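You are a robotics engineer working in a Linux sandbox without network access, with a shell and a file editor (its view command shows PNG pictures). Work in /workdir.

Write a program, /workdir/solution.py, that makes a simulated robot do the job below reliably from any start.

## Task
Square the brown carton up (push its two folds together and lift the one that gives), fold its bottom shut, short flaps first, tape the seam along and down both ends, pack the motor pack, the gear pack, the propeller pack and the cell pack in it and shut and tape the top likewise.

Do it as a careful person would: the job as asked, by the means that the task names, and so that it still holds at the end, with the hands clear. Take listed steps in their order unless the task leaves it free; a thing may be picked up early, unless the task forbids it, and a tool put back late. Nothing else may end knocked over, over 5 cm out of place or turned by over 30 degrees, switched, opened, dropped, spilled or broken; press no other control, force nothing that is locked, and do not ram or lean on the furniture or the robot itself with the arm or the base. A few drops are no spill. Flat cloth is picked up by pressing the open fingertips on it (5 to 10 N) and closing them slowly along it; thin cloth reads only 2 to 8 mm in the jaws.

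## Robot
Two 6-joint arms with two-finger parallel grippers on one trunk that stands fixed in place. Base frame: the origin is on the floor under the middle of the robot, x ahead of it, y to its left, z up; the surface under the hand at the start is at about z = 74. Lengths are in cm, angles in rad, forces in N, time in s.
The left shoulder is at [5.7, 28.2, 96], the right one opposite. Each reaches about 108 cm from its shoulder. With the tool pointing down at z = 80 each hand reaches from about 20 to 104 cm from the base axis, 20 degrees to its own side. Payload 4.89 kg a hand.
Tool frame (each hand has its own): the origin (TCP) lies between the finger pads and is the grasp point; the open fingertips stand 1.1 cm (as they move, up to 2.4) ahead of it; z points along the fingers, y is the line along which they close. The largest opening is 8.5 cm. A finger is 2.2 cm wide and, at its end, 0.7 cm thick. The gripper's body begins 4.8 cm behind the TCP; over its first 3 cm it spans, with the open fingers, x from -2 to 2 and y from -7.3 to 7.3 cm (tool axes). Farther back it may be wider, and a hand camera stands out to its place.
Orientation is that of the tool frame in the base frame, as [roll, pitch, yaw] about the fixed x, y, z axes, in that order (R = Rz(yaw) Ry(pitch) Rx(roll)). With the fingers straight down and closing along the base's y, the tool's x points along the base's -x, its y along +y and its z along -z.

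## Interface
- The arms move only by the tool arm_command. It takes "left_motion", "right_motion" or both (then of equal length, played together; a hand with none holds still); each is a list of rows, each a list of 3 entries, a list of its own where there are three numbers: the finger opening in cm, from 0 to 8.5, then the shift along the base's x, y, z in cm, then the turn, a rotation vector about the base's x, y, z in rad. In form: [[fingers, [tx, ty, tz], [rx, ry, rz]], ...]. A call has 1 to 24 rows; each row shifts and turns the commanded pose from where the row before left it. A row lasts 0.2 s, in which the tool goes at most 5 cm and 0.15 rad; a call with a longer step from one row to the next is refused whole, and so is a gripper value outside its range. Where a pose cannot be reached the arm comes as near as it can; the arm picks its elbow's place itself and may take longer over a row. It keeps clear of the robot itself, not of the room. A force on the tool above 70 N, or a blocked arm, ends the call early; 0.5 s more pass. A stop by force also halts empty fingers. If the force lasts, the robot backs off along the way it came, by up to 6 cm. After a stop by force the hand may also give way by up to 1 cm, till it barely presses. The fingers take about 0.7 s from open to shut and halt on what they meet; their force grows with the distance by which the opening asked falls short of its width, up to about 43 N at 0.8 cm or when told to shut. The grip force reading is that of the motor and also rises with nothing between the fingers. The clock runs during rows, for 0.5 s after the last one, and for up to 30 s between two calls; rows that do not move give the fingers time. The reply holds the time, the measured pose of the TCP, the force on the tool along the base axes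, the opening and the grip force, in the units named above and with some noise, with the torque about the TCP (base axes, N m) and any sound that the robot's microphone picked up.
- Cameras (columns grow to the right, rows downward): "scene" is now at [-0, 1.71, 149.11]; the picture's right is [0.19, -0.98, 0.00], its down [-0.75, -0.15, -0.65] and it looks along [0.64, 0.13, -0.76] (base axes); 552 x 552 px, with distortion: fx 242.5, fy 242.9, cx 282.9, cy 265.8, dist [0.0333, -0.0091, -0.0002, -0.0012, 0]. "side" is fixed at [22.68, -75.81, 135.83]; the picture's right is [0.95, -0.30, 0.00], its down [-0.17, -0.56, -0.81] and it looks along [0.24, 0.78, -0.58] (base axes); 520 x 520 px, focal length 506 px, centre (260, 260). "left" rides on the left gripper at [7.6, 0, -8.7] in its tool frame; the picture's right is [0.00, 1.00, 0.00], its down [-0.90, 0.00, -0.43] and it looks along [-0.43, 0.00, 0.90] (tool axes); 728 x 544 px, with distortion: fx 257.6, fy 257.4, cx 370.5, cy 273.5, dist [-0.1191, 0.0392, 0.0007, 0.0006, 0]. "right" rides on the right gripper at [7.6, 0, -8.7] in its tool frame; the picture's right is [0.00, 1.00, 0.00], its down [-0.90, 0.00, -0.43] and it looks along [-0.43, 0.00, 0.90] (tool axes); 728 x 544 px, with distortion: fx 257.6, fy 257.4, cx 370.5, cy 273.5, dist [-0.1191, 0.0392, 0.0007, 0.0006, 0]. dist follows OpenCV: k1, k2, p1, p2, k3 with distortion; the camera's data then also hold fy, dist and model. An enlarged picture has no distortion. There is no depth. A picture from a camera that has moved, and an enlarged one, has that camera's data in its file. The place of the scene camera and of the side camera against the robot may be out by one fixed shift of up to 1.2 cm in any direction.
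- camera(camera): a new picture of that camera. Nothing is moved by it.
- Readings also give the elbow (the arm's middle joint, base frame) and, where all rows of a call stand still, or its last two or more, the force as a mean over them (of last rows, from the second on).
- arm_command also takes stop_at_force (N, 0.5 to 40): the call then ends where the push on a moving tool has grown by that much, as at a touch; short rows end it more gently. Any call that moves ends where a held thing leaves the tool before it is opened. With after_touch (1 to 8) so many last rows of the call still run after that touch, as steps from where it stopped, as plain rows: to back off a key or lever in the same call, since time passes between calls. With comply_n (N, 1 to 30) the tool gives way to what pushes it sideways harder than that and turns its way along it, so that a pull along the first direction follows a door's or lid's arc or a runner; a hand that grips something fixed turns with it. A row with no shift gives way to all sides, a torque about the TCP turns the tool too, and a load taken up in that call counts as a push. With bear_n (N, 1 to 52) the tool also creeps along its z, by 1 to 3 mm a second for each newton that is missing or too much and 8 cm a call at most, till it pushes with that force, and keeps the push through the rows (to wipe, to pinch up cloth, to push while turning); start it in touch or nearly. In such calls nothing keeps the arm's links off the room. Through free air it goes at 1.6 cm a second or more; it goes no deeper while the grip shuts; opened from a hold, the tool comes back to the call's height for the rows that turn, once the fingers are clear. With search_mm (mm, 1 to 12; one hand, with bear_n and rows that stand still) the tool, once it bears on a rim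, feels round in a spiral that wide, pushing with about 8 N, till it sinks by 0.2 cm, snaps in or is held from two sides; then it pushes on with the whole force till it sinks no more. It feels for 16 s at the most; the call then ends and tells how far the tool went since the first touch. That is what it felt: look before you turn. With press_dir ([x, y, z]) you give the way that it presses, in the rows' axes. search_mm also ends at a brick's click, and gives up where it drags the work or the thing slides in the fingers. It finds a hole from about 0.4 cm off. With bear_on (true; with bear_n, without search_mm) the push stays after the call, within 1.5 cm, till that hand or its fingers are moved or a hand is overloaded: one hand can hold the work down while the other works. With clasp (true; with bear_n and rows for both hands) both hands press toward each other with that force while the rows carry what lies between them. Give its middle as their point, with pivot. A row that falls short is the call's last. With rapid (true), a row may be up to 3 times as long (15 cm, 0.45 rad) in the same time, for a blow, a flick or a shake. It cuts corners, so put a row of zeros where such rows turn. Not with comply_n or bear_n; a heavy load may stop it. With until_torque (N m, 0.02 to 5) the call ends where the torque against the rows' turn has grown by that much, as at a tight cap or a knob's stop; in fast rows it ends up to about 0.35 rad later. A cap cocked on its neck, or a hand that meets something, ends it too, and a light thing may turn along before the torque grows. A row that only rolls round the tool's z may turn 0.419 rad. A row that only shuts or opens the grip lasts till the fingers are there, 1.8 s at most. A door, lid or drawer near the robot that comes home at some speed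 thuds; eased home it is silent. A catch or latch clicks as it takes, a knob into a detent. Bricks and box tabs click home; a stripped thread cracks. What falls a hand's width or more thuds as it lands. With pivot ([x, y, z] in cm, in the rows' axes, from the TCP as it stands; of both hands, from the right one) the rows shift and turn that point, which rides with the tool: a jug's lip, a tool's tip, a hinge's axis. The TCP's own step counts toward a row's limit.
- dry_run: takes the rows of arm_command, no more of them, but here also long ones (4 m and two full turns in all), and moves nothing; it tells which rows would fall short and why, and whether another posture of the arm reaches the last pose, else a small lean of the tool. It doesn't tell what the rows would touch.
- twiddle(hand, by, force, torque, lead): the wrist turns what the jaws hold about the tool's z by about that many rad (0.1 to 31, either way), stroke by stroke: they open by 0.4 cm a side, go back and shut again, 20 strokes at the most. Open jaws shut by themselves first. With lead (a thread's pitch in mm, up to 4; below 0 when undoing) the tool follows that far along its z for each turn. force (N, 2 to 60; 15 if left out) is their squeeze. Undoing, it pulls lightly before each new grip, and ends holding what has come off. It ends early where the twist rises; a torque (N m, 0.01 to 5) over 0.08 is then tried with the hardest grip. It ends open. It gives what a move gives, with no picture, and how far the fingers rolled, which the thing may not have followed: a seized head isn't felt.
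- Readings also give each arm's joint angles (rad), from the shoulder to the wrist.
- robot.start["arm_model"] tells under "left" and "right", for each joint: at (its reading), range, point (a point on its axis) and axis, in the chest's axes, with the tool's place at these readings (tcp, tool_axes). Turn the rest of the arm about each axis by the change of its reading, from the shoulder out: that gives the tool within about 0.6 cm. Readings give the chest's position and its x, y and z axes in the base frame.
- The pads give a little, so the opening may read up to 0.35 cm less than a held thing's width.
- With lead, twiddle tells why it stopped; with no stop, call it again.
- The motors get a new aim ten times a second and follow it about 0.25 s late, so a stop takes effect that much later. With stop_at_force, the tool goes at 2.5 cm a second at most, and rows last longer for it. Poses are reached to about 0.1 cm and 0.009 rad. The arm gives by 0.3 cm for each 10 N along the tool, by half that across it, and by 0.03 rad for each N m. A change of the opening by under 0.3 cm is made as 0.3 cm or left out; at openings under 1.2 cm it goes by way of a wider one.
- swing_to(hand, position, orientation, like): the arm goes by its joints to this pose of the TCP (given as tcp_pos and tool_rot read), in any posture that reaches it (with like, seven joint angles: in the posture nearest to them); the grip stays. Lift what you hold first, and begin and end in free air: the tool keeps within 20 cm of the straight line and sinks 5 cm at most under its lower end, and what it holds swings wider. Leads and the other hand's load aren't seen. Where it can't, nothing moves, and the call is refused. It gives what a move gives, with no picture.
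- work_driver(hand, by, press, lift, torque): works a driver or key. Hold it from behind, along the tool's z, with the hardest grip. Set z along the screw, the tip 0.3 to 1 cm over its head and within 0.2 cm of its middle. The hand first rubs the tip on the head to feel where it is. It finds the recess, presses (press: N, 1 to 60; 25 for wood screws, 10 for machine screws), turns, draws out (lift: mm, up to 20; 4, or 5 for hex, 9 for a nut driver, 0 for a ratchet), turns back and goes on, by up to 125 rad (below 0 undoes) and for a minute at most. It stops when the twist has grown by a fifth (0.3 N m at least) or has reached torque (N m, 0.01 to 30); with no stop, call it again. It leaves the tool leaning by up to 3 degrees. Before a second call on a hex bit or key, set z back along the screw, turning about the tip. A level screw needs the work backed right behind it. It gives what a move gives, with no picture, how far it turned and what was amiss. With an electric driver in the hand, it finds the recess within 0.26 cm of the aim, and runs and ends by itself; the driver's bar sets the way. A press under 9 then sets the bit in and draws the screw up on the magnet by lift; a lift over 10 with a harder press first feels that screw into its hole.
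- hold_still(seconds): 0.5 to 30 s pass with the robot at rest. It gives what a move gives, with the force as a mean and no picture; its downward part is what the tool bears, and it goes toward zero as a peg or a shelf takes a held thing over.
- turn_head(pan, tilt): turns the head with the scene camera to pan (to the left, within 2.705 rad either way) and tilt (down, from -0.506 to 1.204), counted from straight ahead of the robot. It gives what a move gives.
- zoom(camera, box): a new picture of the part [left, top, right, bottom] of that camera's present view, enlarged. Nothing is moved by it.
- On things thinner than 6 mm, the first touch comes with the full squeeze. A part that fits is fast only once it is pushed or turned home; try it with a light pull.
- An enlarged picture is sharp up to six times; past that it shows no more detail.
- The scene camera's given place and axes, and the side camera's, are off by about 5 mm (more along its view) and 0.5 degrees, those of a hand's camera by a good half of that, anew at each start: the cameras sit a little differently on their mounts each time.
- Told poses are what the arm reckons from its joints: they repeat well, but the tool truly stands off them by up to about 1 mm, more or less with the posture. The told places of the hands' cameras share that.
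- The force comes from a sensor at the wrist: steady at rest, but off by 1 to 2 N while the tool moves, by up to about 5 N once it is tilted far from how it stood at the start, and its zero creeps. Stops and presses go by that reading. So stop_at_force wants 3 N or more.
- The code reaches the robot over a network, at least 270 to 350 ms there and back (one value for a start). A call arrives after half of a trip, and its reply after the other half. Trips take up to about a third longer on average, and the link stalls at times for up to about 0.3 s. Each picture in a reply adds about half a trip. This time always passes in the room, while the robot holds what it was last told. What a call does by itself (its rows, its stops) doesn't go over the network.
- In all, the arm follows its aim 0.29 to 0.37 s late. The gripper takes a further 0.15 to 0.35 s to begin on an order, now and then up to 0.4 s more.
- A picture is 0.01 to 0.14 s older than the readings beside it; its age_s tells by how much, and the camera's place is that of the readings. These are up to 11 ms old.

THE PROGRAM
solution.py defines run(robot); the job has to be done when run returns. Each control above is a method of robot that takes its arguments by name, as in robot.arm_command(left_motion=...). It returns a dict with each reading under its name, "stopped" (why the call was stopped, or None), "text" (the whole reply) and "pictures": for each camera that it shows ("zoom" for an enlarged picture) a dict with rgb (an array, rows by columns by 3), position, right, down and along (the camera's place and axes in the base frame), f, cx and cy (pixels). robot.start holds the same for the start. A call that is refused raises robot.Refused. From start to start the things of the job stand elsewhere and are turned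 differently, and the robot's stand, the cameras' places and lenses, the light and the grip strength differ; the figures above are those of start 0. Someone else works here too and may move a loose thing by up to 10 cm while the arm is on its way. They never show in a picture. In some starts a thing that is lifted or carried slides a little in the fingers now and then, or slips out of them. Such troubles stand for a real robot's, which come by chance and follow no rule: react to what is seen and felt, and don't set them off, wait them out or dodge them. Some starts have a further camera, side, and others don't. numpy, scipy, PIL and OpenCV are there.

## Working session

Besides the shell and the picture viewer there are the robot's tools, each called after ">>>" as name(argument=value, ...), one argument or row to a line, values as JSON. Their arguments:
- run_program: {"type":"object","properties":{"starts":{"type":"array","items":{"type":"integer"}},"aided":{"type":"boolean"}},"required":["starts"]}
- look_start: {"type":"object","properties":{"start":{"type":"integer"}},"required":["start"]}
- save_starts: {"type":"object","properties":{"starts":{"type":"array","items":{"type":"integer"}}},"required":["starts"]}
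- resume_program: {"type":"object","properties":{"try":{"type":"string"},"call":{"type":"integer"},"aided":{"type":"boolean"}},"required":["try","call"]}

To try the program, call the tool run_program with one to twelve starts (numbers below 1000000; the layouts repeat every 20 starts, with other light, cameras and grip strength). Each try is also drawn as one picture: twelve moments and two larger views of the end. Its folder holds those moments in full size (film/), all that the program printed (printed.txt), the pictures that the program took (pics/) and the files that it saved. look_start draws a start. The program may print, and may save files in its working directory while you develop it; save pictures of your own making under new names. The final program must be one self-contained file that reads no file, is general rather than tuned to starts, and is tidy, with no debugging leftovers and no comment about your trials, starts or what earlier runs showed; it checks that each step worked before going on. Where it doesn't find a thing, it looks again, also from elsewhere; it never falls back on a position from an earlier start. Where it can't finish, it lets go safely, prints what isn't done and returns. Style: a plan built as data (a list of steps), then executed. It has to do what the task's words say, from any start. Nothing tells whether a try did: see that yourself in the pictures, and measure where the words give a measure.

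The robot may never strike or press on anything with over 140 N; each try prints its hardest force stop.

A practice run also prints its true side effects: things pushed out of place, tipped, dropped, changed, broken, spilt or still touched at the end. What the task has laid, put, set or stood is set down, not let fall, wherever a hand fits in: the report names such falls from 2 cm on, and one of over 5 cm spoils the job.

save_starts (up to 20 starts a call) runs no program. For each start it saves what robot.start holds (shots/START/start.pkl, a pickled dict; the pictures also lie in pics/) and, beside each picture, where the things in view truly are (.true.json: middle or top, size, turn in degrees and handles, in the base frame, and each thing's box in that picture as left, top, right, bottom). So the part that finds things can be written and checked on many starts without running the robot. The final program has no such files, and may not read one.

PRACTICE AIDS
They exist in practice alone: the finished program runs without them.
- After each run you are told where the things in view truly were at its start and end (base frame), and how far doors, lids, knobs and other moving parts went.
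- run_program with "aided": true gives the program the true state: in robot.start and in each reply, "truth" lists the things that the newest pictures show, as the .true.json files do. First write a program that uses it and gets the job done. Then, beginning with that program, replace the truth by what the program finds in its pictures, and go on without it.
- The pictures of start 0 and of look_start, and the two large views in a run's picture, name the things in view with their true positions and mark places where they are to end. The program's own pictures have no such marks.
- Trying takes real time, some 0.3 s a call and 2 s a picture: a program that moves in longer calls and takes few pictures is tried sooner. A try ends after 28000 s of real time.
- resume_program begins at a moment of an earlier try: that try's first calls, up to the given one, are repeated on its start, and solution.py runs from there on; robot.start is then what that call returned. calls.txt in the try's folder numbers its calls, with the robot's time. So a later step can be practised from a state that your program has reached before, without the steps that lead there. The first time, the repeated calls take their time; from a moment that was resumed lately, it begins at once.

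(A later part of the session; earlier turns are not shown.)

```bash
cd /workdir && sed -n 640,972p src/d_job.py && cat src/e_plan.py
```

```text
        legs = self.approach(legs_for, self.see_carton)
        arms.follow(legs["beside"])
        free = {hand: arms.force(hand) for hand in HANDS}
        arms.follow(legs["near"], 1.0)
        arms.follow(legs["clasp"], 0.25)
        if self.squeeze(free) < 3:
            raise Failure("the hands found no carton between them")
        arms.follow(legs["carry"], 1.8, 0.1)
        self.carton = self.carton.at(pose, quarters)
        arms.follow(legs["let go"], 0.5)
        arms.follow(legs["leave"], 3)

    def ready_carton(self, where, folds):
        """Sees to it that the carton stands in this place. So many pairs of flaps stay folded from before."""
        self.empty_hands()
        self.stand = self.places[where]
        if self.carton.folds > folds:
            self.carton = self.carton.folded(math.ceil(self.carton.folds) - AJAR)
        if apart(self.carton.pose, self.stand, 10) > 3:
            self.carry(where, 0)

    # ---- folding

    def fold_short_flaps(self):
        arms = self.arms
        legs = self.approach(lambda: short_flap_legs(self.carton.pose, self.carton.height), self.see_carton_in_place)
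        if self.carton.folds % 2 > 1:    # they are under the long ones already
            return
        arms.follow(legs["above"])
        unloaded = arms.force("left")
        arms.follow_gently(legs["down"], 0.5)
        self.carton = self.carton.folded(int(self.carton.folds) + AJAR)
        if arms.follow(legs["fold"], 0.5, stop_at_force=20):
            arms.follow({hand: legs["down"][hand] + legs["above"][hand] for hand in HANDS}, 2)
            self.spread_long_flaps()
            raise Failure("they caught on the long ones")
        self.carton = self.carton.folded(int(self.carton.folds) + 1)
        arms.follow_gently(legs["take over"], 0.5)
        arms.press("left", 7, unloaded, 0.8)
        arms.follow(legs["leave"])
        self.carton = self.carton.at(self.carton.pose @ CREEP[self.carton.height])

    def spread_long_flaps(self):
        """A little farther each time."""
        self.spread += 0.5
        legs = self.approach(lambda: spreading_legs(self.carton.pose, self.carton.height, self.spread), self.see_carton)
        for leg in legs.values():
            self.arms.follow_gently(leg, 0.5, 10)

    def fold_long_flaps(self):
        arms = self.arms
        legs = self.approach(lambda: long_flap_legs(self.carton.pose, self.carton.height),
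                             lambda: self.see_carton(["right"]))
        arms.follow(legs["first above"])
        arms.follow_gently(legs["first"], 0.5, 35)
        arms.follow(legs["make room"])
        arms.follow_gently(legs["first down"], 0.5, 35)
        self.carton, self.unloaded = self.carton.folded(int(self.carton.folds) + AJAR), arms.force("left")
        arms.follow_gently(legs["second"], 0.5, 35)
        arms.follow(legs["leave"])
        arms.press("left", 12, self.unloaded)
        self.carton = self.carton.folded(int(self.carton.folds) + 1)

    # ---- handling the tape gun

    def see_grasp(self):
        """Looks at how the gun sits in the fingers now."""
        grasp, fit = grasp_seen(self.views("right")[0], self.arms.pose("right"), self.grasp)
        if fit < 0.35:
            raise Failure("the gun does not sit in the fingers as it should")
        self.grasp, self.arms.loads["right"] = grasp, load_of(GUN, grasp)

    def standing_way(self, gun, grasp):
        """The best draw and turn for standing the gun up from this pose, and the room that they leave."""
        return search(lambda *standing: self.standing_up_room(gun, grasp, self.carton, self.arms.keys, *standing),
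                      USUAL_GUN[1:], GUN_SPREAD[1:], 4, 20)

    def taping_grasp(self):
        """The grasp by which the gun is best stood up and used, and the room that it has for being stood up."""
        keys, gun, top = self.arms.keys, self.things[GUN], top_of(self.carton.pose, self.carton.height)

        def room_of(lean, *standing):
            grasp = gun_grasp(lean)
            taping = room_along(taping_outline(top, grasp), keys, self.fixtures(GUN), {"right": load_of(GUN, grasp)})
            return np.append(self.standing_up_room(gun, grasp, self.carton, keys, *standing), taping)

        grasp = gun_grasp(search(room_of, USUAL_GUN, GUN_SPREAD, 5, 24)[0][0])
        return grasp, self.standing_way(gun, grasp)[1] if lies_flat(GUN, gun) else -math.inf

    def best_rest(self, grasp, at_home):
        """Where the gun, held by this grasp, is best laid down, and the room for that."""
        def room_of(x, y, yaw):
            rest = place(x, y, yaw)
            way, outline = gun_laying_keys(rest, grasp), carried(rest, FALLEN_LOOKS[GUN].points[::3])
            room = room_along([{"right": [raised(way[0], 7), *way[::2], backed(way[-1], 5)]}], keys, bodies)
            if at_home:
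                return room
            lying = distance_to(bodies, outline).min() - 3, self.table_room(outline) - 1
            standing = self.standing_up_room(rest, gun_grasp(USUAL_GUN[0]), self.carton, keys, *USUAL_GUN[1:])
            return np.concatenate([room, lying, standing])

        keys, bodies, home = self.arms.keys, self.obstacles(GUN), self.homes.get(GUN, self.things[GUN])
        spot, room = search(room_of, spot_of(home), [0.1] * 3 if at_home else (22, 12, 35), 6, 24)
        return place(*spot), room

    def move_gun(self, at_home):
        """Takes it however it lies, and lays it right side up where it belongs, or else where it can be stood up."""
        self.clear_way_for(GUN)
        grasps = [grasp for grasp in grasps_of(GUN, self.things[GUN]) if self.best_rest(grasp, at_home)[1] > 0]
        if not grasps or self.best_grasp(GUN, grasps)[1] < TIGHT and not self.slide_free(GUN, grasps):
            raise Failure("the hand cannot get at the gun's handle")
        self.take(GUN, lambda: self.best_grasp(GUN, grasps))
        rest, _ = self.best_rest(self.grasp, at_home)
        way = gun_laying_keys(rest, self.grasp)
        self.arms.follow({"right": [raised(self.arms.keys["right"], 9)]}, 2)
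        self.travel({"right": raised(way[0], 7)}, 3, 0.1)
        self.arms.follow({"right": [raised(way[0], 3), *way[1:-1]]}, 1.2, 0.06)
        self.set_down(way[-1])
        self.things[GUN] = rest
        self.see_thing(GUN)

    def ready_gun(self):
        """Sees to it that the gun lies flat where the right hand can stand it up."""
        for _ in range(5):
            try:
                self.empty_hands()
                if GUN in self.unsure:
                    self.search_for(GUN)
                if self.taping_grasp()[1] > TIGHT:
                    return
                self.move_gun(at_home=False)
            except Slip as slip:
                print(f"Could not lay the tape gun down: {slip}.")
                self.withdraw(["right"])
        raise Failure("the tape gun does not come to lie as it should")

    def take_gun(self):
        arms = self.arms
        self.take(GUN, self.taping_grasp)
        self.see_grasp()
        self.picked_at = None
        standing, _ = self.standing_way(self.things[GUN], self.grasp)
        gun = arms.pose("right") @ np.linalg.inv(self.grasp)
        arms.follow({"right": standing_keys(gun, self.grasp, *standing)}, 2, 0.1)
        arms.follow({"right": [raised(arms.keys["right"], 3)]})

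    def lay_gun_down(self):
        """Where it belongs if it can be laid there from hanging, else where it was taken from."""
        for rest in (self.homes[GUN], self.things[GUN]):
            standing, room = self.standing_way(rest, self.grasp)
            if room > TIGHT:
                break
        self.travel({"right": raised(standing_keys(rest, self.grasp, *standing)[-1], 3)}, 3, 0.1)
        try:
            self.see_grasp()
            doubt = 0
        except Failure:
            doubt = 9    # the gun is levelled this much higher, and the table then rights it in the fingers
        way = standing_keys(rest, self.grasp, *standing)
        if self.arms.follow({"right": [raised(key, doubt) for key in way[::-1]] + way[:1]}, 2, 0.1, stop_at_force=20):
            self.arms.release("right", OPEN)
            raise Slip("the tape gun came to bear too early")
        self.set_down((rest @ self.grasp, 0.0))
        self.things[GUN] = rest

    def put_gun_back(self):
        """Fetches it if it then lies out of its place."""
        self.empty_hands()
        self.see_thing(GUN)
        for _ in range(3):
            if apart(self.homes[GUN] @ shift(9), self.things[GUN] @ shift(9), 8) < 3.5:
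                return
            self.move_gun(at_home=lies_flat(GUN, self.things[GUN]))
        raise Failure("the tape gun does not stay in its place")

    # ---- taping

    def see_seam(self):
        self.see_carton(["right"], np.linalg.norm(difference(self.carton.pose, self.arms.pose("right"))[0][:2]) > 15)

    def hold_flaps(self, hold):
        arms = self.arms
        if self.unloaded is None:
            self.travel({"left": raised(hold, 4)})
        arms.follow({"left": [raised(arms.keys["left"], 2.5), raised(hold, 2.5), raised(hold, 0.5)]}, 2.5)
        self.unloaded = arms.force("left")
        arms.follow({"left": [raised(hold, -0.2)]}, 0.4)
        arms.press("left", 8, self.unloaded)

    def tape(self):
        arms, top = self.arms, top_of(self.carton.pose, self.carton.height)
        if self.unloaded is None:
            self.hold_flaps(seam_hold_key(top))
        self.travel({"right": taping_key(top, self.grasp, 14, 4, 87)}, 3, 0.1)
        self.see_grasp()
        roller = Roller(arms, top, self.grasp)
        roller.move((14, 3, 90), (WALL + 1.2, -TAPE_LEG, 95), step=2.5)
        arms.press("left", 12, self.unloaded)
        roller.tape_wall(1, -TAPE_LEG, -0.6, 95)
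        roller.climb()
        arms.press("left", 8, self.unloaded)
        roller.tape_top((9.2, 89), (7.6, 87), (6, 86))
        self.hold_flaps(lane_hold_key(top))
        roller.tape_top((4, 79), (2, 73), (-1, 70), (-4, 67), (-7, 57), (-9.8, 47))
        height = roller.at[1]
        arms.press("left", 13, self.unloaded)
        roller.move((-11.3, height + 0.2, 45), (-12.4, height - 0.1, 40),
                    (-WALL - 1.4, 0.2, 36), (-WALL - 1.4, -1.2, 35))
        roller.tape_wall(-1, -1.2, -TAPE_LEG, 35)
        roller.cut()
        arms.follow({"left": [raised(arms.keys["left"], 2), raised(backed(arms.keys["left"], 8), 6)]})
        self.unloaded = None
        if roller.parted:
            raise Failure("the strip has parted on the seam")

    def check_tape(self):
        """Each hand looks at its half of the seam and at its end wall. Tape differs from card in hue, or it gleams."""
        top = top_of(self.carton.pose, self.carton.height)
        for hand in HANDS:
            end = END[hand]
            point, bearing = carried(top, vec(16 * end, 0, -1)), yaw_of(top) + 90 - 90 * end
            views = self.go_and_view([hand], point, 24, [bearing], 12, (12, 10))
            if not views:
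                raise Failure(f"the {hand} hand has no room to look at it")
            top = top_of(self.carton.find(views, 3, 8, 0.8, 0.15)[0], self.carton.height)
            for part, points in (("seam", [(end * x, 0, 0) for x in (1, 3.5, 6, 8.5)]),
                                 ("end", [(end * 10.7, 0, -z) for z in (2.2, 3.1, 4)])):
                left, *lane, right = (views[0].shades(carried(top, np.array(points) + Y * y))
                                      for y in (-5, -1.6, -0.8, 0, 0.8, 1.6, 5))
                redder, brighter = (np.array(lane) - (left + right) / 2).transpose(1, 0, 2)
                if np.any((abs(redder) + np.maximum(0, brighter) > 0.06).sum(0) < 2):
                    raise Failure(f"the tape is missing on the {hand} {part}")

    # ---- packing

    def pack_grasp(self, name):
        """The best grasp, and its room. A narrow one with little turning on the way to the carton is preferred."""
        def trouble(grasp):
            _, turn = difference(self.things[name] @ grasp, self.carton.pose @ leaning(90 + 90 * PACK_ENDS[name], 0))
            return np.linalg.norm(turn) / 3 + spans(name, grasp)[1] / 2

        grasps = grasps_of(name, self.things[name])
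        if self.is_packed(name):    # between the walls, the hand may have to lean
            grasps = [grasp @ about(2 * Z, spin("x", aside) @ spin("y", ahead))
                      for grasp in grasps for aside in (-14, -7, 0, 7, 14) for ahead in (-10, 0, 10)]
        return self.best_grasp(name, grasps, trouble)

    def is_packed(self, name):
        x, y, z = carried(np.linalg.inv(self.carton.pose) @ self.things[name], LOOKS[name].points).T
        return abs(x).max() < HALF_LENGTH + 0.7 and abs(y).max() < HALF_WIDTH + 0.7 and z.max() < 2 * BOARD + STACK

    def tip_over(self, name):
        """Leans a pack that stands on edge till it comes to lie flat."""
        arms = self.arms
        self.take(name, lambda: self.pack_grasp(name))
        (pose, opening), (_, across, height) = arms.keys["left"], spans(name, self.grasp)
        foot = finger_reach(across) + height - 3
        ways = [(pose @ about((0, side * across / 2, foot), spin("x", 42 * side)), opening) for side in (1, -1)]
        key = max(ways, key=lambda key: merit(room_along([{"left": [key]}], arms.keys, self.surroundings(name))))
        arms.follow({"left": [raised(arms.keys["left"], 2), raised(key, 2)]}, 1.5)
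        self.set_down(key)
        self.search_for(name)

    def ready_pack(self, name):
        """Looks at this pack and those that follow it, and sees to it that this one lies flat and free."""
        self.empty_hands()
        tray = self.things["tray"]
        views = self.go_and_view(["left"], tray[:3, 3], 36, [180], 0)
        for other in set(list(PACKS)[list(PACKS).index(name):]) - self.unsure:
            pose, fit = LOOKS[other].find(views, tray @ shift(z=0.4 + SIZES[other][2] / 2), 20, 90, 1)
            self.things[other] = pose if fit > FAINTLY_LIKE else self.things.get(other, tray)
            if fit <= FAINTLY_LIKE:
                self.unsure.add(other)
        if name in self.unsure:
            self.search_for(name)
        for _ in range(3):
            grasp, room = self.pack_grasp(name)
            if room > TIGHT and spans(name, grasp)[2] > 4:
                self.tip_over(name)
            elif room > TIGHT or self.is_packed(name) or not self.slide_free(name, grasps_of(name, self.things[name])):
                return

    def pack(self, name):
        """One that has fallen into the carton is laid properly too, if the fingers can get at it."""
        def key_at(height):
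            return packing_key(self.carton.pose, PACK_ENDS[name], height, spans(name, self.grasp)[1])

        if self.is_packed(name):
            self.fallen_in.append(name)
            if self.pack_grasp(name)[1] < TIGHT or self.fallen_in.count(name) > 2:
                return
        self.take(name, lambda: self.pack_grasp(name))
        self.arms.follow({"left": [self.above(self.arms.keys["left"], 7)]})
        self.approach(lambda: {"above": {"left": [key_at(OVER_FLAPS)]}}, lambda: self.see_carton_in_place(["right"]))
        if room_along([{"left": [key_at(STACK), key_at(0)]}], self.arms.keys, [])[-1] < 1.5:
            self.clear_way_for(name)
        self.arms.follow_gently({"left": [key_at(STACK)]}, 0.5, 8)
        self.set_down(key_at(0), STACK - SIZES[name][2])
        self.see_thing(name)
        if not self.is_packed(name):
            raise Failure(f"the {name} does not lie in the carton")

    # ---- after a failure, and at the end

    def withdraw(self, hands):
        """Opens the hands that hold nothing, and takes them up and away from the work."""
        def way_out(hand):
            key = arms.keys[hand]
            ways = [[raised(backed(key, back / 3), 1.5), self.above(backed(key, back), up)]
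                    for back, up in ((4, 9), (0, 9), (0, 1.5))]
            return max(ways, key=lambda way: min(0, room_along([{hand: way[1:]}], arms.keys, self.obstacles()).min()))

        arms = self.arms
        arms.resume_from_reading(HANDS)
        lost = self.held and not arms.holds(hand_for(self.held))
        if lost:
            self.things[self.held], self.held = arms.pose(hand_for(self.held)), None
        for hand in hands:
            if hand == "left":
                self.unloaded = None
            if not arms.holds(hand):
                arms.grip(hand, min(OPEN, arms.width(hand) + 1.5))
        arms.follow({hand: way_out(hand) for hand in hands}, 2)
        if lost and self.unloaded is None:    # in its fall it may have pushed the carton
            with suppress(Failure):
                self.see_carton(in_doubt=True)

    def let_go(self):
        self.empty_hands()
        self.withdraw(HANDS)

    def go_home(self):
        self.travel(HOME)


# ------------------------------------------------------------------ the plan

class Step:
    """After a failure these hands withdraw, and the plan goes on so many steps further back."""

    def __init__(self, what, action, *arguments, hands=HANDS, back=0, needed=True):
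        self.what, self.action, self.arguments = what, action, arguments
        self.hands, self.back, self.needed = hands, back, needed


def closing(end, folds):
    return [Step(f"have the carton in its place for the {end}", Job.ready_carton, end, folds),
            Step(f"have the tape gun at hand for the {end}", Job.ready_gun),
            Step(f"fold the {end}'s short flaps", Job.fold_short_flaps, back=2),
            Step(f"fold the {end}'s long flaps", Job.fold_long_flaps, back=3),
            Step(f"have the tape gun at hand while holding the {end}", Job.ready_gun, back=4),
            Step(f"see where the {end}'s seam lies", Job.see_seam, back=5),
            Step(f"take the tape gun for the {end}", Job.take_gun, hands=["right"], back=2),
            Step(f"tape the {end}", Job.tape, hands=["right"], back=3),
            Step(f"put the tape gun back after the {end}", Job.put_gun_back, hands=["right"], needed=False),
            Step(f"check the {end}'s tape", Job.check_tape, back=9)]


def packing(name):
    return [Step(f"have the carton in its place for the {name}", Job.ready_carton, "top", 2),
            Step(f"have the {name} at hand", Job.ready_pack, name, hands=["left"]),
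            Step(f"pack the {name}", Job.pack, name, hands=["left"], back=2)]


PLAN = [
    Step("find the things", Job.survey),
    Step("choose where to work", Job.choose_places),
    Step("slide the tray aside if it is in the way", Job.slide_tray_aside),
    Step("make room round the flat carton", Job.make_room),
    Step("square the carton up", Job.square_up, back=1),
    Step("turn it bottom up", Job.carry, "turning", 1),
    *closing("bottom", 0),
    Step("take the carton to where it can be turned", Job.carry, "turning", 0),
    Step("lay it on its side", Job.carry, "turning", 1),
    Step("stand it upright", Job.carry, "turning", 1),
    *(step for name in PACKS for step in packing(name)),
    *closing("top", 2),
    Step("slide the tray back if it was moved", Job.slide_tray_back, needed=False),
    Step("take the hands clear", Job.go_home),
]
TRIES = 5


def run(robot):
    job, number, failures, undone = Job(robot), 0, [0] * len(PLAN), []
    while number < len(PLAN):
        step = PLAN[number]
        try:
            step.action(job, *step.arguments)
            number += 1
        except (Failure, robot.Refused) as failure:
            print(f"Could not {step.what}: {failure}.")
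            failures[number] += 1
            with suppress(Failure, robot.Refused):
                job.withdraw(step.hands)
            if failures[number] < TRIES:
                number -= step.back
                continue
            with suppress(Failure, robot.Refused):
                job.let_go()
            given_up = PLAN[number:] if step.needed else [step]
            undone += [step.what for step in given_up]
            number += len(given_up)
    print("Not done: " + "; ".join(undone) + "." if undone else "Done.")
```

```bash
cd /workdir && cat src/a_core.py
```

```text
"""Square up a flat carton, tape its bottom shut, pack it, and tape its top shut.

Lengths are in cm and forces in N, in the robot's base frame. Angles are in degrees, those
of the joints in rad. A pose is a 4 x 4 matrix. A key is a hand's pose with its finger
opening. A leg gives keys to one hand or to both, which then pass them together.
"""
import math
from contextlib import suppress

import cv2
import numpy as np
from scipy.spatial.transform import Rotation

HANDS = ("left", "right")
X, Y, Z = np.eye(3)
TABLE, TABLE_SIZE = 74.0, (81, 142)


class Failure(Exception):
    """A step did not work."""


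class Slip(Failure):
    """What a hand held has left its fingers."""


# ------------------------------------------------------------------ geometry

def sin(degrees):
    return math.sin(math.radians(degrees))


def cos(degrees):
    return math.cos(math.radians(degrees))


def vec(*values):
    return np.array(values, float)


def unit(v):
    return v / np.linalg.norm(v, axis=-1, keepdims=True)


def dot(a, b):
    return (a * b).sum(-1)


def cross(a, b):
    return a[..., [1, 2, 0]] * b[..., [2, 0, 1]] - a[..., [2, 0, 1]] * b[..., [1, 2, 0]]


def shift(x=0.0, y=0.0, z=0.0):
    pose = np.eye(4)
    pose[:3, 3] = x, y, z
    return pose


def spin(axis, degrees):
    """The pose that is turned about "x", "y" or "z"."""
    i, j = {"x": (1, 2), "y": (2, 0), "z": (0, 1)}[axis]
    pose = np.eye(4)
    pose[i, i] = pose[j, j] = cos(degrees)
    pose[j, i], pose[i, j] = sin(degrees), -sin(degrees)
    return pose


def place(x, y, yaw):
    """A level pose on the table."""
    return shift(x, y, TABLE) @ spin("z", yaw)


def yaw_of(pose):
    return math.degrees(math.atan2(pose[1, 0], pose[0, 0]))


def spot_of(pose):
    return vec(pose[0, 3], pose[1, 3], yaw_of(pose))


def carried(pose, points):
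    return points @ pose[:3, :3].T + pose[:3, 3]


def difference(start, end):
    """The shift and the rotation vector that lead from one pose to another."""
    return end[:3, 3] - start[:3, 3], Rotation.from_matrix(end[:3, :3] @ start[:3, :3].T).as_rotvec()


def moved(pose, by, turn):
    result = shift(*(pose[:3, 3] + by))
    result[:3, :3] = Rotation.from_rotvec(turn).as_matrix() @ pose[:3, :3]
    return result


def apart(pose, other, radius):
    """How far points at that radius move between two poses."""
    by, turn = difference(pose, other)
    return np.linalg.norm(by) + radius * np.linalg.norm(turn)


def about(point, turn):
    """The same turn, about that point."""
    return shift(*point) @ turn @ shift(*-np.asarray(point))


def raised(key, height):
    return shift(z=height) @ key[0], key[1]


def backed(key, distance):
    return key[0] @ shift(z=-distance), key[1]


def finger_reach(opening):
    """How far the fingertips stand ahead of the TCP."""
    return math.sqrt(5.7 ** 2 - (opening / 2 - 0.5) ** 2) - 3.28


def leaning(bearing, lean):
    """Fingers down, with the camera toward the bearing and the hand leaning that way."""
    return spin("z", bearing) @ spin("y", lean) @ spin("x", 180)


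def touching(frame, point, attitude, opening, x=0.0, y=0.0):
    """The key that puts the spot (x, y) of the fingertips on a point given in the frame."""
    return frame @ shift(*point) @ attitude @ shift(-x, -y, -finger_reach(opening)), opening


# ------------------------------------------------------------------ the arms' model

SIDE = {"left": -1, "right": 1}
UPPER_ARM, FOREARM, OFFSET, WRIST, TOOL = 42.5, 39.2, 13.4, 10.0, 24.2
JOINT_LOW = vec(-2.9, -0.7, 0.25, -1.05, 0.3, -2.95)
JOINT_HIGH = vec(2.9, 1.9, 2.75, 4.6, 2.84, 2.95)


def shoulder(hand):
    return vec(6, -42 * SIDE[hand], 96)


def arm_plane(hand, pan):
    """The level direction in which the arm points, and the one to which its links stand off."""
    ahead = np.stack([np.cos(pan), np.sin(pan), 0 * pan], -1)
    return ahead, SIDE[hand] * cross(Z, ahead)


def joints_for(hand, poses):
    """Joint angles for tool poses; the elbow's angle goes below zero out of reach."""
    side, x, z = SIDE[hand], poses[:, :3, 0], poses[:, :3, 2]
    wrist = poses[:, :3, 3] - TOOL * z - shoulder(hand)
    pan = np.arctan2(wrist[:, 1], wrist[:, 0])
    pan -= side * np.arcsin(np.minimum(1, OFFSET / np.hypot(wrist[:, 0], wrist[:, 1])))
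    ahead, aside = arm_plane(hand, pan)
    link = unit(side * cross(z, aside))
    out, up = dot(wrist - WRIST * link, ahead), (wrist - WRIST * link)[:, 2]
    stretch = (out ** 2 + up ** 2 - UPPER_ARM ** 2 - FOREARM ** 2) / (2 * UPPER_ARM * FOREARM)
    elbow = np.arccos(np.clip(stretch, -1, 1)) - np.maximum(0, stretch - 1)
    lift = np.arctan2(out, up) - np.arctan2(FOREARM * np.sin(elbow), UPPER_ARM + FOREARM * np.cos(elbow))
    pitch = (lift + elbow + np.arctan2(link[:, 2], dot(link, ahead)) + 1.34) % (2 * np.pi) - 1.34
    roll = side * np.arctan2(dot(cross(-link, x), z), dot(-link, x))
    return np.stack([side * pan, lift, elbow, pitch, np.arccos(np.clip(dot(z, aside), -1, 1)), roll], -1)


def skeleton(hand, joints):
    """The tool poses at these joint angles, and the arm's links as (from, to, radius, balls)."""
    side = SIDE[hand]
    pan, lift, elbow, pitch, bend, roll = joints.T[:, :, None]
    ahead, aside = arm_plane(hand, side * pan[:, 0])
    base = shoulder(hand) + 0 * ahead
    middle = base + UPPER_ARM * (ahead * np.sin(lift) + Z * np.cos(lift))
    end = middle + FOREARM * (ahead * np.sin(lift + elbow) + Z * np.cos(lift + elbow))
    link = ahead * np.cos(pitch - lift - elbow) + Z * np.sin(pitch - lift - elbow)
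    wrist = end + OFFSET * aside + WRIST * link
    z = aside * np.cos(bend) + side * cross(aside, link) * np.sin(bend)
    x = -link * np.cos(roll) - side * cross(z, link) * np.sin(roll)
    poses = np.tile(np.eye(4), (len(joints), 1, 1))
    poses[:, :3] = np.stack([x, cross(z, x), z, wrist + TOOL * z], -1)
    links = [(base - 12 * Z, base + 2 * Z, 8.0, 3),
             (base + 14 * aside, middle + 14 * aside, 6.0, 8),
             (middle + 2 * aside, end + aside, 4.5, 8),
             (end - aside, end + OFFSET * aside, 4.5, 3),
             (wrist - 5 * link, wrist, 4.5, 2),
             (wrist + 4 * z, wrist + 15.5 * z, 4.2, 4)]
    return poses, links


UPPER_BALLS = 11
WRIST_BALLS = 19
SHYNESS = np.repeat([3.6, 1.2, 1.6, 1.0], [11, 8, 3, 2])    # how far the robot keeps its other parts off these balls
HAND_BALLS = np.array([[8.3, 0, -9.8, 2.3], [-3.4, 0, -10, 2.3], [0, 5.2, -8.5, 1.8], [0, -5.2, -8.5, 1.8],
                       [0, 1.3, -4, 1.5], [0, -1.3, -4, 1.5], [0, 0.3, 0.3, 1.1], [0, -0.3, 0.3, 1.1]])
FINGER_SIGNS = vec(0, 0, 0, 0, 1, -1, 1, -1)
NO_LOAD = np.zeros((0, 4))


def balls_of(hand, joints, openings, load):
    """Centres and radii of balls that cover the arm, its hand and what the hand holds."""
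    poses, links = skeleton(hand, joints)
    centres = [a[:, None] + (b - a)[:, None] * np.linspace(0, 1, n)[:, None] for a, b, _, n in links]
    radii = [np.full(n, radius) for _, _, radius, n in links]
    local = np.tile(np.vstack([HAND_BALLS, load])[:, :3], (len(joints), 1, 1))
    local[:, :len(HAND_BALLS), 1] += np.outer(openings / 2, FINGER_SIGNS)
    centres.append(local @ poses[:, :3, :3].transpose(0, 2, 1) + poses[:, None, :3, 3])
    return np.concatenate(centres, 1), np.concatenate(radii + [HAND_BALLS[:, 3], load[:, 3]])


def gaps(centres, radii, other_centres, other_radii):
    """For each moment, the least gap between two sets of balls."""
    square = (dot(centres, centres)[:, :, None] + dot(other_centres, other_centres)[:, None]
              - 2 * centres @ other_centres.transpose(0, 2, 1))
    return (np.sqrt(np.abs(square)) - radii[:, None] - other_radii).min((1, 2))


# ------------------------------------------------------------------ room to move

def solid(frame, faces):
    """A convex body, from its faces (outward normal, a point on it) in a frame."""
    normals = unit(np.array([normal for normal, _ in faces], float)) @ frame[:3, :3].T
    return normals, dot(normals, carried(frame, np.array([point for _, point in faces], float)))


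def block(frame, length, width, height, depth=100):
    return solid(frame, [(s * axis, s * axis * size / 2) for s in (1, -1) for axis, size in ((X, length), (Y, width))]
                 + [(Z, Z * height), (-Z, -Z * depth)])


def container(frame, length, width, height, point):
    """Its walls for a point that lies between them, else its whole bulk."""
    if distance_to([block(frame, length, width, 100)], point) > 0:
        return [block(frame, length, width, height)]
    return [solid(frame, [(-s * axis, s * axis * (size / 2 - 0.5)), (Z, Z * height)])
            for s in (1, -1) for axis, size in ((X, length), (Y, width))]


def distance_to(bodies, points):
    return np.min([(points @ normals.T - offsets).max(-1) for normals, offsets in bodies], 0)


ROBOT_BODY = [block(shift(0, 0, 0), 34, 130, 80), block(shift(-4, 0, 0), 20, 16, 160)]


def clearance(joints, openings, loads, bodies, hands=HANDS):
    """For each kind of limit and each moment, the arms' room; a rad of a joint counts as 20 cm."""
    room, shy = [], {}
    for hand in HANDS:
        centres, radii = balls_of(hand, joints[hand], openings[hand], loads[hand])
        shy[hand] = centres, radii + np.pad(SHYNESS, (0, len(radii) - len(SHYNESS)))
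        if hand in hands:
            lower, radii = centres[:, WRIST_BALLS:], radii[WRIST_BALLS:]
            room += [20 * np.minimum(joints[hand] - JOINT_LOW, JOINT_HIGH - joints[hand]).min(1),
                     gaps(lower, radii, centres[:, :UPPER_BALLS], shy[hand][1][:UPPER_BALLS]),
                     (distance_to(bodies + ROBOT_BODY, lower) - radii).min(1),
                     (lower[:, radii > 1.2, 2] - radii[radii > 1.2] - TABLE).min(1) + 1.5]
    room.append(gaps(*shy["left"], *shy["right"]))
    return np.array(room)


def moments(legs, keys):
    """Both hands' keys at each key of the legs; a hand without keys stays where it is."""
    keys, track = dict(keys), {hand: [] for hand in HANDS}
    for leg in legs:
        for i in range(max(map(len, leg.values()))):
            keys.update({hand: way[min(i, len(way) - 1)] for hand, way in leg.items()})
            for hand in HANDS:
                track[hand].append(keys[hand])
    return track


def room_along(legs, keys, bodies, loads=None):
    """The room along legs that begin from the keys, for each kind of limit; the last is between the arms."""
    track = moments(legs, keys)
    joints = {hand: np.unwrap(joints_for(hand, np.array([pose for pose, _ in track[hand]])), axis=0) for hand in HANDS}
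    openings = {hand: np.array([opening for _, opening in track[hand]], float) for hand in HANDS}
    loads = {hand: (loads or {}).get(hand, NO_LOAD) for hand in HANDS}
    moving = [hand for hand in HANDS if any(hand in leg for leg in legs)]
    return clearance(joints, openings, loads, bodies, moving).min(1)


def merit(room):
    """Scarce room weighs heavily, plenty of it hardly counts."""
    return -np.log(np.exp(-np.maximum(room, -50) / 1.5).sum() + 0.02) * 1.5


def search(room_of, usual, spread, rounds=8, batch=40):
    """Settings near the usual ones that leave the most room, and the least room they leave."""
    rng = np.random.default_rng(0)
    usual, spread = np.array(usual, float), np.array(spread, float)
    tried, middle, width = [], usual, spread
    for _ in range(rounds):
        for settings in [middle, *(middle + width * rng.normal(size=(batch, len(usual))))]:
            settings = np.clip(settings, usual - 2 * spread, usual + 2 * spread)
            room = room_of(*settings)
            tried.append((merit(room) - 0.1 * (((settings - usual) / spread) ** 2).sum(), room.min(), settings))
        tried.sort(key=lambda entry: -entry[0])
        best = np.array([settings for _, _, settings in tried[:8]])
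        middle, width = best.mean(0), best.std(0) * 1.2 + 0.04 * spread
    return tried[0][2], tried[0][1]


# ------------------------------------------------------------------ moving

class Arms:
    """Moves the hands through keys and keeps the newest readings."""

    def __init__(self, robot):
        self.robot, self.reading, self.sounds = robot, robot.start, []
        self.keys = {hand: (self.pose(hand), min(8.5, max(0.0, self.width(hand)))) for hand in HANDS}
        self.loads = {hand: NO_LOAD for hand in HANDS}

    def pose(self, hand):
        pose = shift(*self.reading[hand + "_tcp_pos"])
        pose[:3, :3] = Rotation.from_euler("xyz", self.reading[hand + "_tool_rot"]).as_matrix()
        return pose

    def width(self, hand):
        return self.reading[hand + "_gripper_width"]

    def force(self, hand):
        return np.array(self.reading[hand + "_wrist_force"], float)

    def holds(self, hand):
        return len(self.loads[hand]) > 0

    def take(self, reading):
        self.reading = reading
        for line in reading["text"].splitlines():
            if line.startswith("heard:"):
                self.sounds += line[6:].replace(",", " ").split()

    def resume_from_reading(self, hands):
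        for hand in hands:
            self.keys[hand] = self.pose(hand), self.keys[hand][1]

    def rows_for(self, leg, step, turn):
        """The leg cut into keys that lie at most a step and a turn apart."""
        rows, last = {hand: [] for hand in leg}, {hand: self.keys[hand] for hand in leg}
        for i in range(max(map(len, leg.values()))):
            goal = {hand: way[min(i, len(way) - 1)] for hand, way in leg.items()}
            ways = {hand: difference(last[hand][0], goal[hand][0]) for hand in leg}
            count = max(1, *(math.ceil(max(np.linalg.norm(by) / step, np.linalg.norm(twist) / turn) - 1e-6)
                             for by, twist in ways.values()))
            for hand, (by, twist) in ways.items():
                rows[hand] += [(moved(last[hand][0], by * k / count, twist * k / count), goal[hand][1])
                               for k in range(1, count + 1)]
            last = goal
        return rows

    def follow(self, leg, step=3.0, turn=0.12, **options):
        """Plays a leg in straight lines. Tells whether it was stopped by a touch that was asked for."""
        rows = self.rows_for(leg, step, turn)
        done, total, repeated = 0, len(rows[next(iter(leg))]), []
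        while done < total:
            motions = {}
            for hand in leg:
                motions[hand + "_motion"] = motion = []
                for key in rows[hand][done:done + 24]:
                    by, twist = difference(self.keys[hand][0], key[0])
                    by, twist = by / max(1, np.linalg.norm(by) / 4.99), twist / max(1, np.linalg.norm(twist) / 0.149)
                    motion.append([float(key[1]), by.tolist(), twist.tolist()])
                    self.keys[hand] = moved(self.keys[hand][0], by, twist), key[1]
            self.take(self.robot.arm_command(**motions, **options))
            stopped = self.reading["stopped"]
            if stopped:
                self.resume_from_reading(HANDS)
            for hand in leg:
                if self.holds(hand) and self.width(hand) < self.keys[hand][1] + 0.15:
                    self.loads[hand] = NO_LOAD
                    raise Slip(f"what the {hand} hand held has slipped out")
            if not stopped:
                done += 24
            elif "left the tool" in stopped:
                row = done + int(stopped.split()[3]) - 1
                done = row + (repeated.count(row) > 1)
                repeated.append(row)
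            elif "stop_at_force" in options:
                return True
            else:
                raise Failure("a move was " + stopped)
        for hand in leg:
            by, twist = difference(self.keys[hand][0], self.pose(hand))
            if np.linalg.norm(by) > 2.0 or np.linalg.norm(twist) > 0.15:
                self.resume_from_reading(leg)
                raise Failure(f"the {hand} hand fell short of its way")
        return False

    def follow_gently(self, leg, step, force=25):
        if self.follow(leg, step, stop_at_force=force):
            raise Failure("a hand met something hard")

    def grip(self, hand, opening):
        self.follow({hand: [(self.keys[hand][0], opening)]})

    def release(self, hand, opening):
        self.loads[hand] = NO_LOAD
        self.grip(hand, opening)

    def press(self, hand, force, unloaded, least=2.5):
        """Lowers or lifts a hand till it bears down with about this force, or with the least on what gives way."""
        for _ in range(6):
            missing = force - (self.force(hand) - unloaded)[2]
            if abs(missing) < 1.2:
                return
            self.follow({hand: [raised(self.keys[hand], -np.clip(missing / 30, -0.3, 0.3))]})
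        if force - missing < least:
            raise Failure(f"the {hand} hand found nothing to press on")

    def room_on(self, stops, openings, bodies, hands):
        """The joint angles along straight ways from stop to stop, and the room at each of them."""
        counts = [int(max(np.abs(stops[hand][i + 1] - stops[hand][i]).max() for hand in HANDS) / 0.06) + 1
                  for i in range(len(stops["left"]) - 1)]
        joints = {hand: np.vstack([np.linspace(a, b, n + 1)[1:] for a, b, n in zip(way, way[1:], counts)])
                  for hand, way in stops.items()}
        openings = {hand: np.full(sum(counts), openings[hand]) for hand in HANDS}
        return joints, clearance(joints, openings, self.loads, bodies, hands).min(0)

    def travel(self, goals, bodies, step=4.5, turn=0.14):
        """Takes hands through free air to their goal keys, by a detour where one is needed."""
        rng = np.random.default_rng(1)
        ends = {hand: joints_for(hand, np.array([self.keys[hand][0], goals.get(hand, self.keys[hand])[0]]))
                for hand in HANDS}
        if any(ends[hand][1, 2] < 0.05 for hand in goals):
            raise Failure("the place is out of reach")
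        openings = {hand: goals.get(hand, self.keys[hand])[1] for hand in HANDS}
        at_ends = clearance(ends, {hand: np.full(2, openings[hand]) for hand in HANDS},
                            self.loads, bodies, goals).min(0)
        best = None
        for attempt in range(600):
            stops = {hand: list(ends[hand]) for hand in HANDS}
            for share in () if attempt == 0 else (0.5,) if attempt < 120 else (0.2, 0.8):
                for hand in HANDS:
                    via = ends[hand][0] + (ends[hand][1] - ends[hand][0]) * (share + rng.uniform(-0.2, 0.2))
                    detour = rng.normal([0, -0.15, 0, 0, 0, 0], 0.2) * rng.uniform(0.2, 1 + attempt / 300)
                    stops[hand].insert(-1, via + detour * (hand in goals))
            joints, room = self.room_on(stops, openings, bodies, goals)
            gone = np.arange(len(room))
            wanted = np.minimum(3.0, np.minimum(at_ends[0] + 0.25 * gone, at_ends[1] + 0.25 * gone[::-1]) - 0.3)
            cost = len(room) + 40 * max(0, (wanted - room).max())
            if (room > np.minimum(wanted, 0.7)).all() and (best is None or cost < best[0]):
                best = cost, joints, cost == len(room)
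            if best and (attempt == 0 and best[2] or attempt in (119, 299)):
                break
        if best is None:
            raise Failure("no free way for the arms")
        self.follow({hand: [(pose, openings[hand]) for pose in skeleton(hand, best[1][hand])[0]] for hand in goals},
                    step, turn)
        self.resume_from_reading(goals)
```

```bash
cd /workdir && cat dev/build.py && grep -n "TAPE_LEG\|^WALL\|HALF_LENGTH,\|LYING,\|BOTTOM_UP," src/b_sight.py src/c_ways.py | head
```

```text
"""build.py final | dev [run=DIR] [first=N] [last=N] [v=N] [snaps=1,2] [extra=file]"""
import sys,glob
src=''.join(open(f).read() for f in sorted(glob.glob('/workdir/src/*.py')))
if sys.argv[1]=='dev':
    o=dict(a.split('=') for a in sys.argv[2:]); first=int(o.get('first',0)); call,state=0,''
    if first:
        f=glob.glob(f"/workdir/runs/{o['run']}*/**/state{o.get('state',first)}.txt",recursive=True)[0]; call,state=open(f).read().split(); print('resume',f.split('/')[3],call)
    call=o.get('call',call)
    import pickle
    table=pickle.load(open(f"/workdir/dev/lay{int(f.split('/')[3].split('start')[1])%20}.pkl",'rb'))['table'] if first else None
    sn=o.get('snaps','')
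    src+=open('/workdir/dev/tail.py').read()+f"\nTABLE_SPOT={table and tuple(map(float,table))}\nLOST={o.get('lost','').replace('_',' ')!r}\nQUIET={o.get('quiet',1)}\nCHEAT={o.get('cheat',0)}\nFIRST,LAST,CALL,VERBOSE,SNAPS,STATE={first},{o.get('last',99)},{call},{o.get('v',1)},{'range(2,99)' if sn=='all' else '['+sn+']'},{state!r}\n"
    if 'extra' in o: src+=open('/workdir/dev/'+o['extra']).read()
open('/workdir/solution.py','w').write(src); compile(src,'solution.py','exec')
src/c_ways.py:9:HALF_LENGTH, HALF_WIDTH, BOARD = 10.5, 7.5, 0.35
src/c_ways.py:11:LYING, BOTTOM_UP, UPRIGHT = 7.85, 12.15, 4.73    # the height of the walls' middle
src/c_ways.py:194:TAPE_LEG = 5.8
src/c_ways.py:195:WALL = HALF_LENGTH + BOARD / 2 + ROLLER_RADIUS
src/c_ways.py:231:    rolling = [(14, 4, 87), (13, -TAPE_LEG, 95), (WALL, 0.5, 95), (6, 1.2, 86)]
src/c_ways.py:232:    ending = [(-3, 1.2, 70), (-10.9, 1.2, 45), (-WALL, -0.3, 35), (-WALL, -TAPE_LEG, 35),
src/c_ways.py:233:              (-WALL - 2, -TAPE_LEG, 53), (-WALL - 3, 4, 55)]
```

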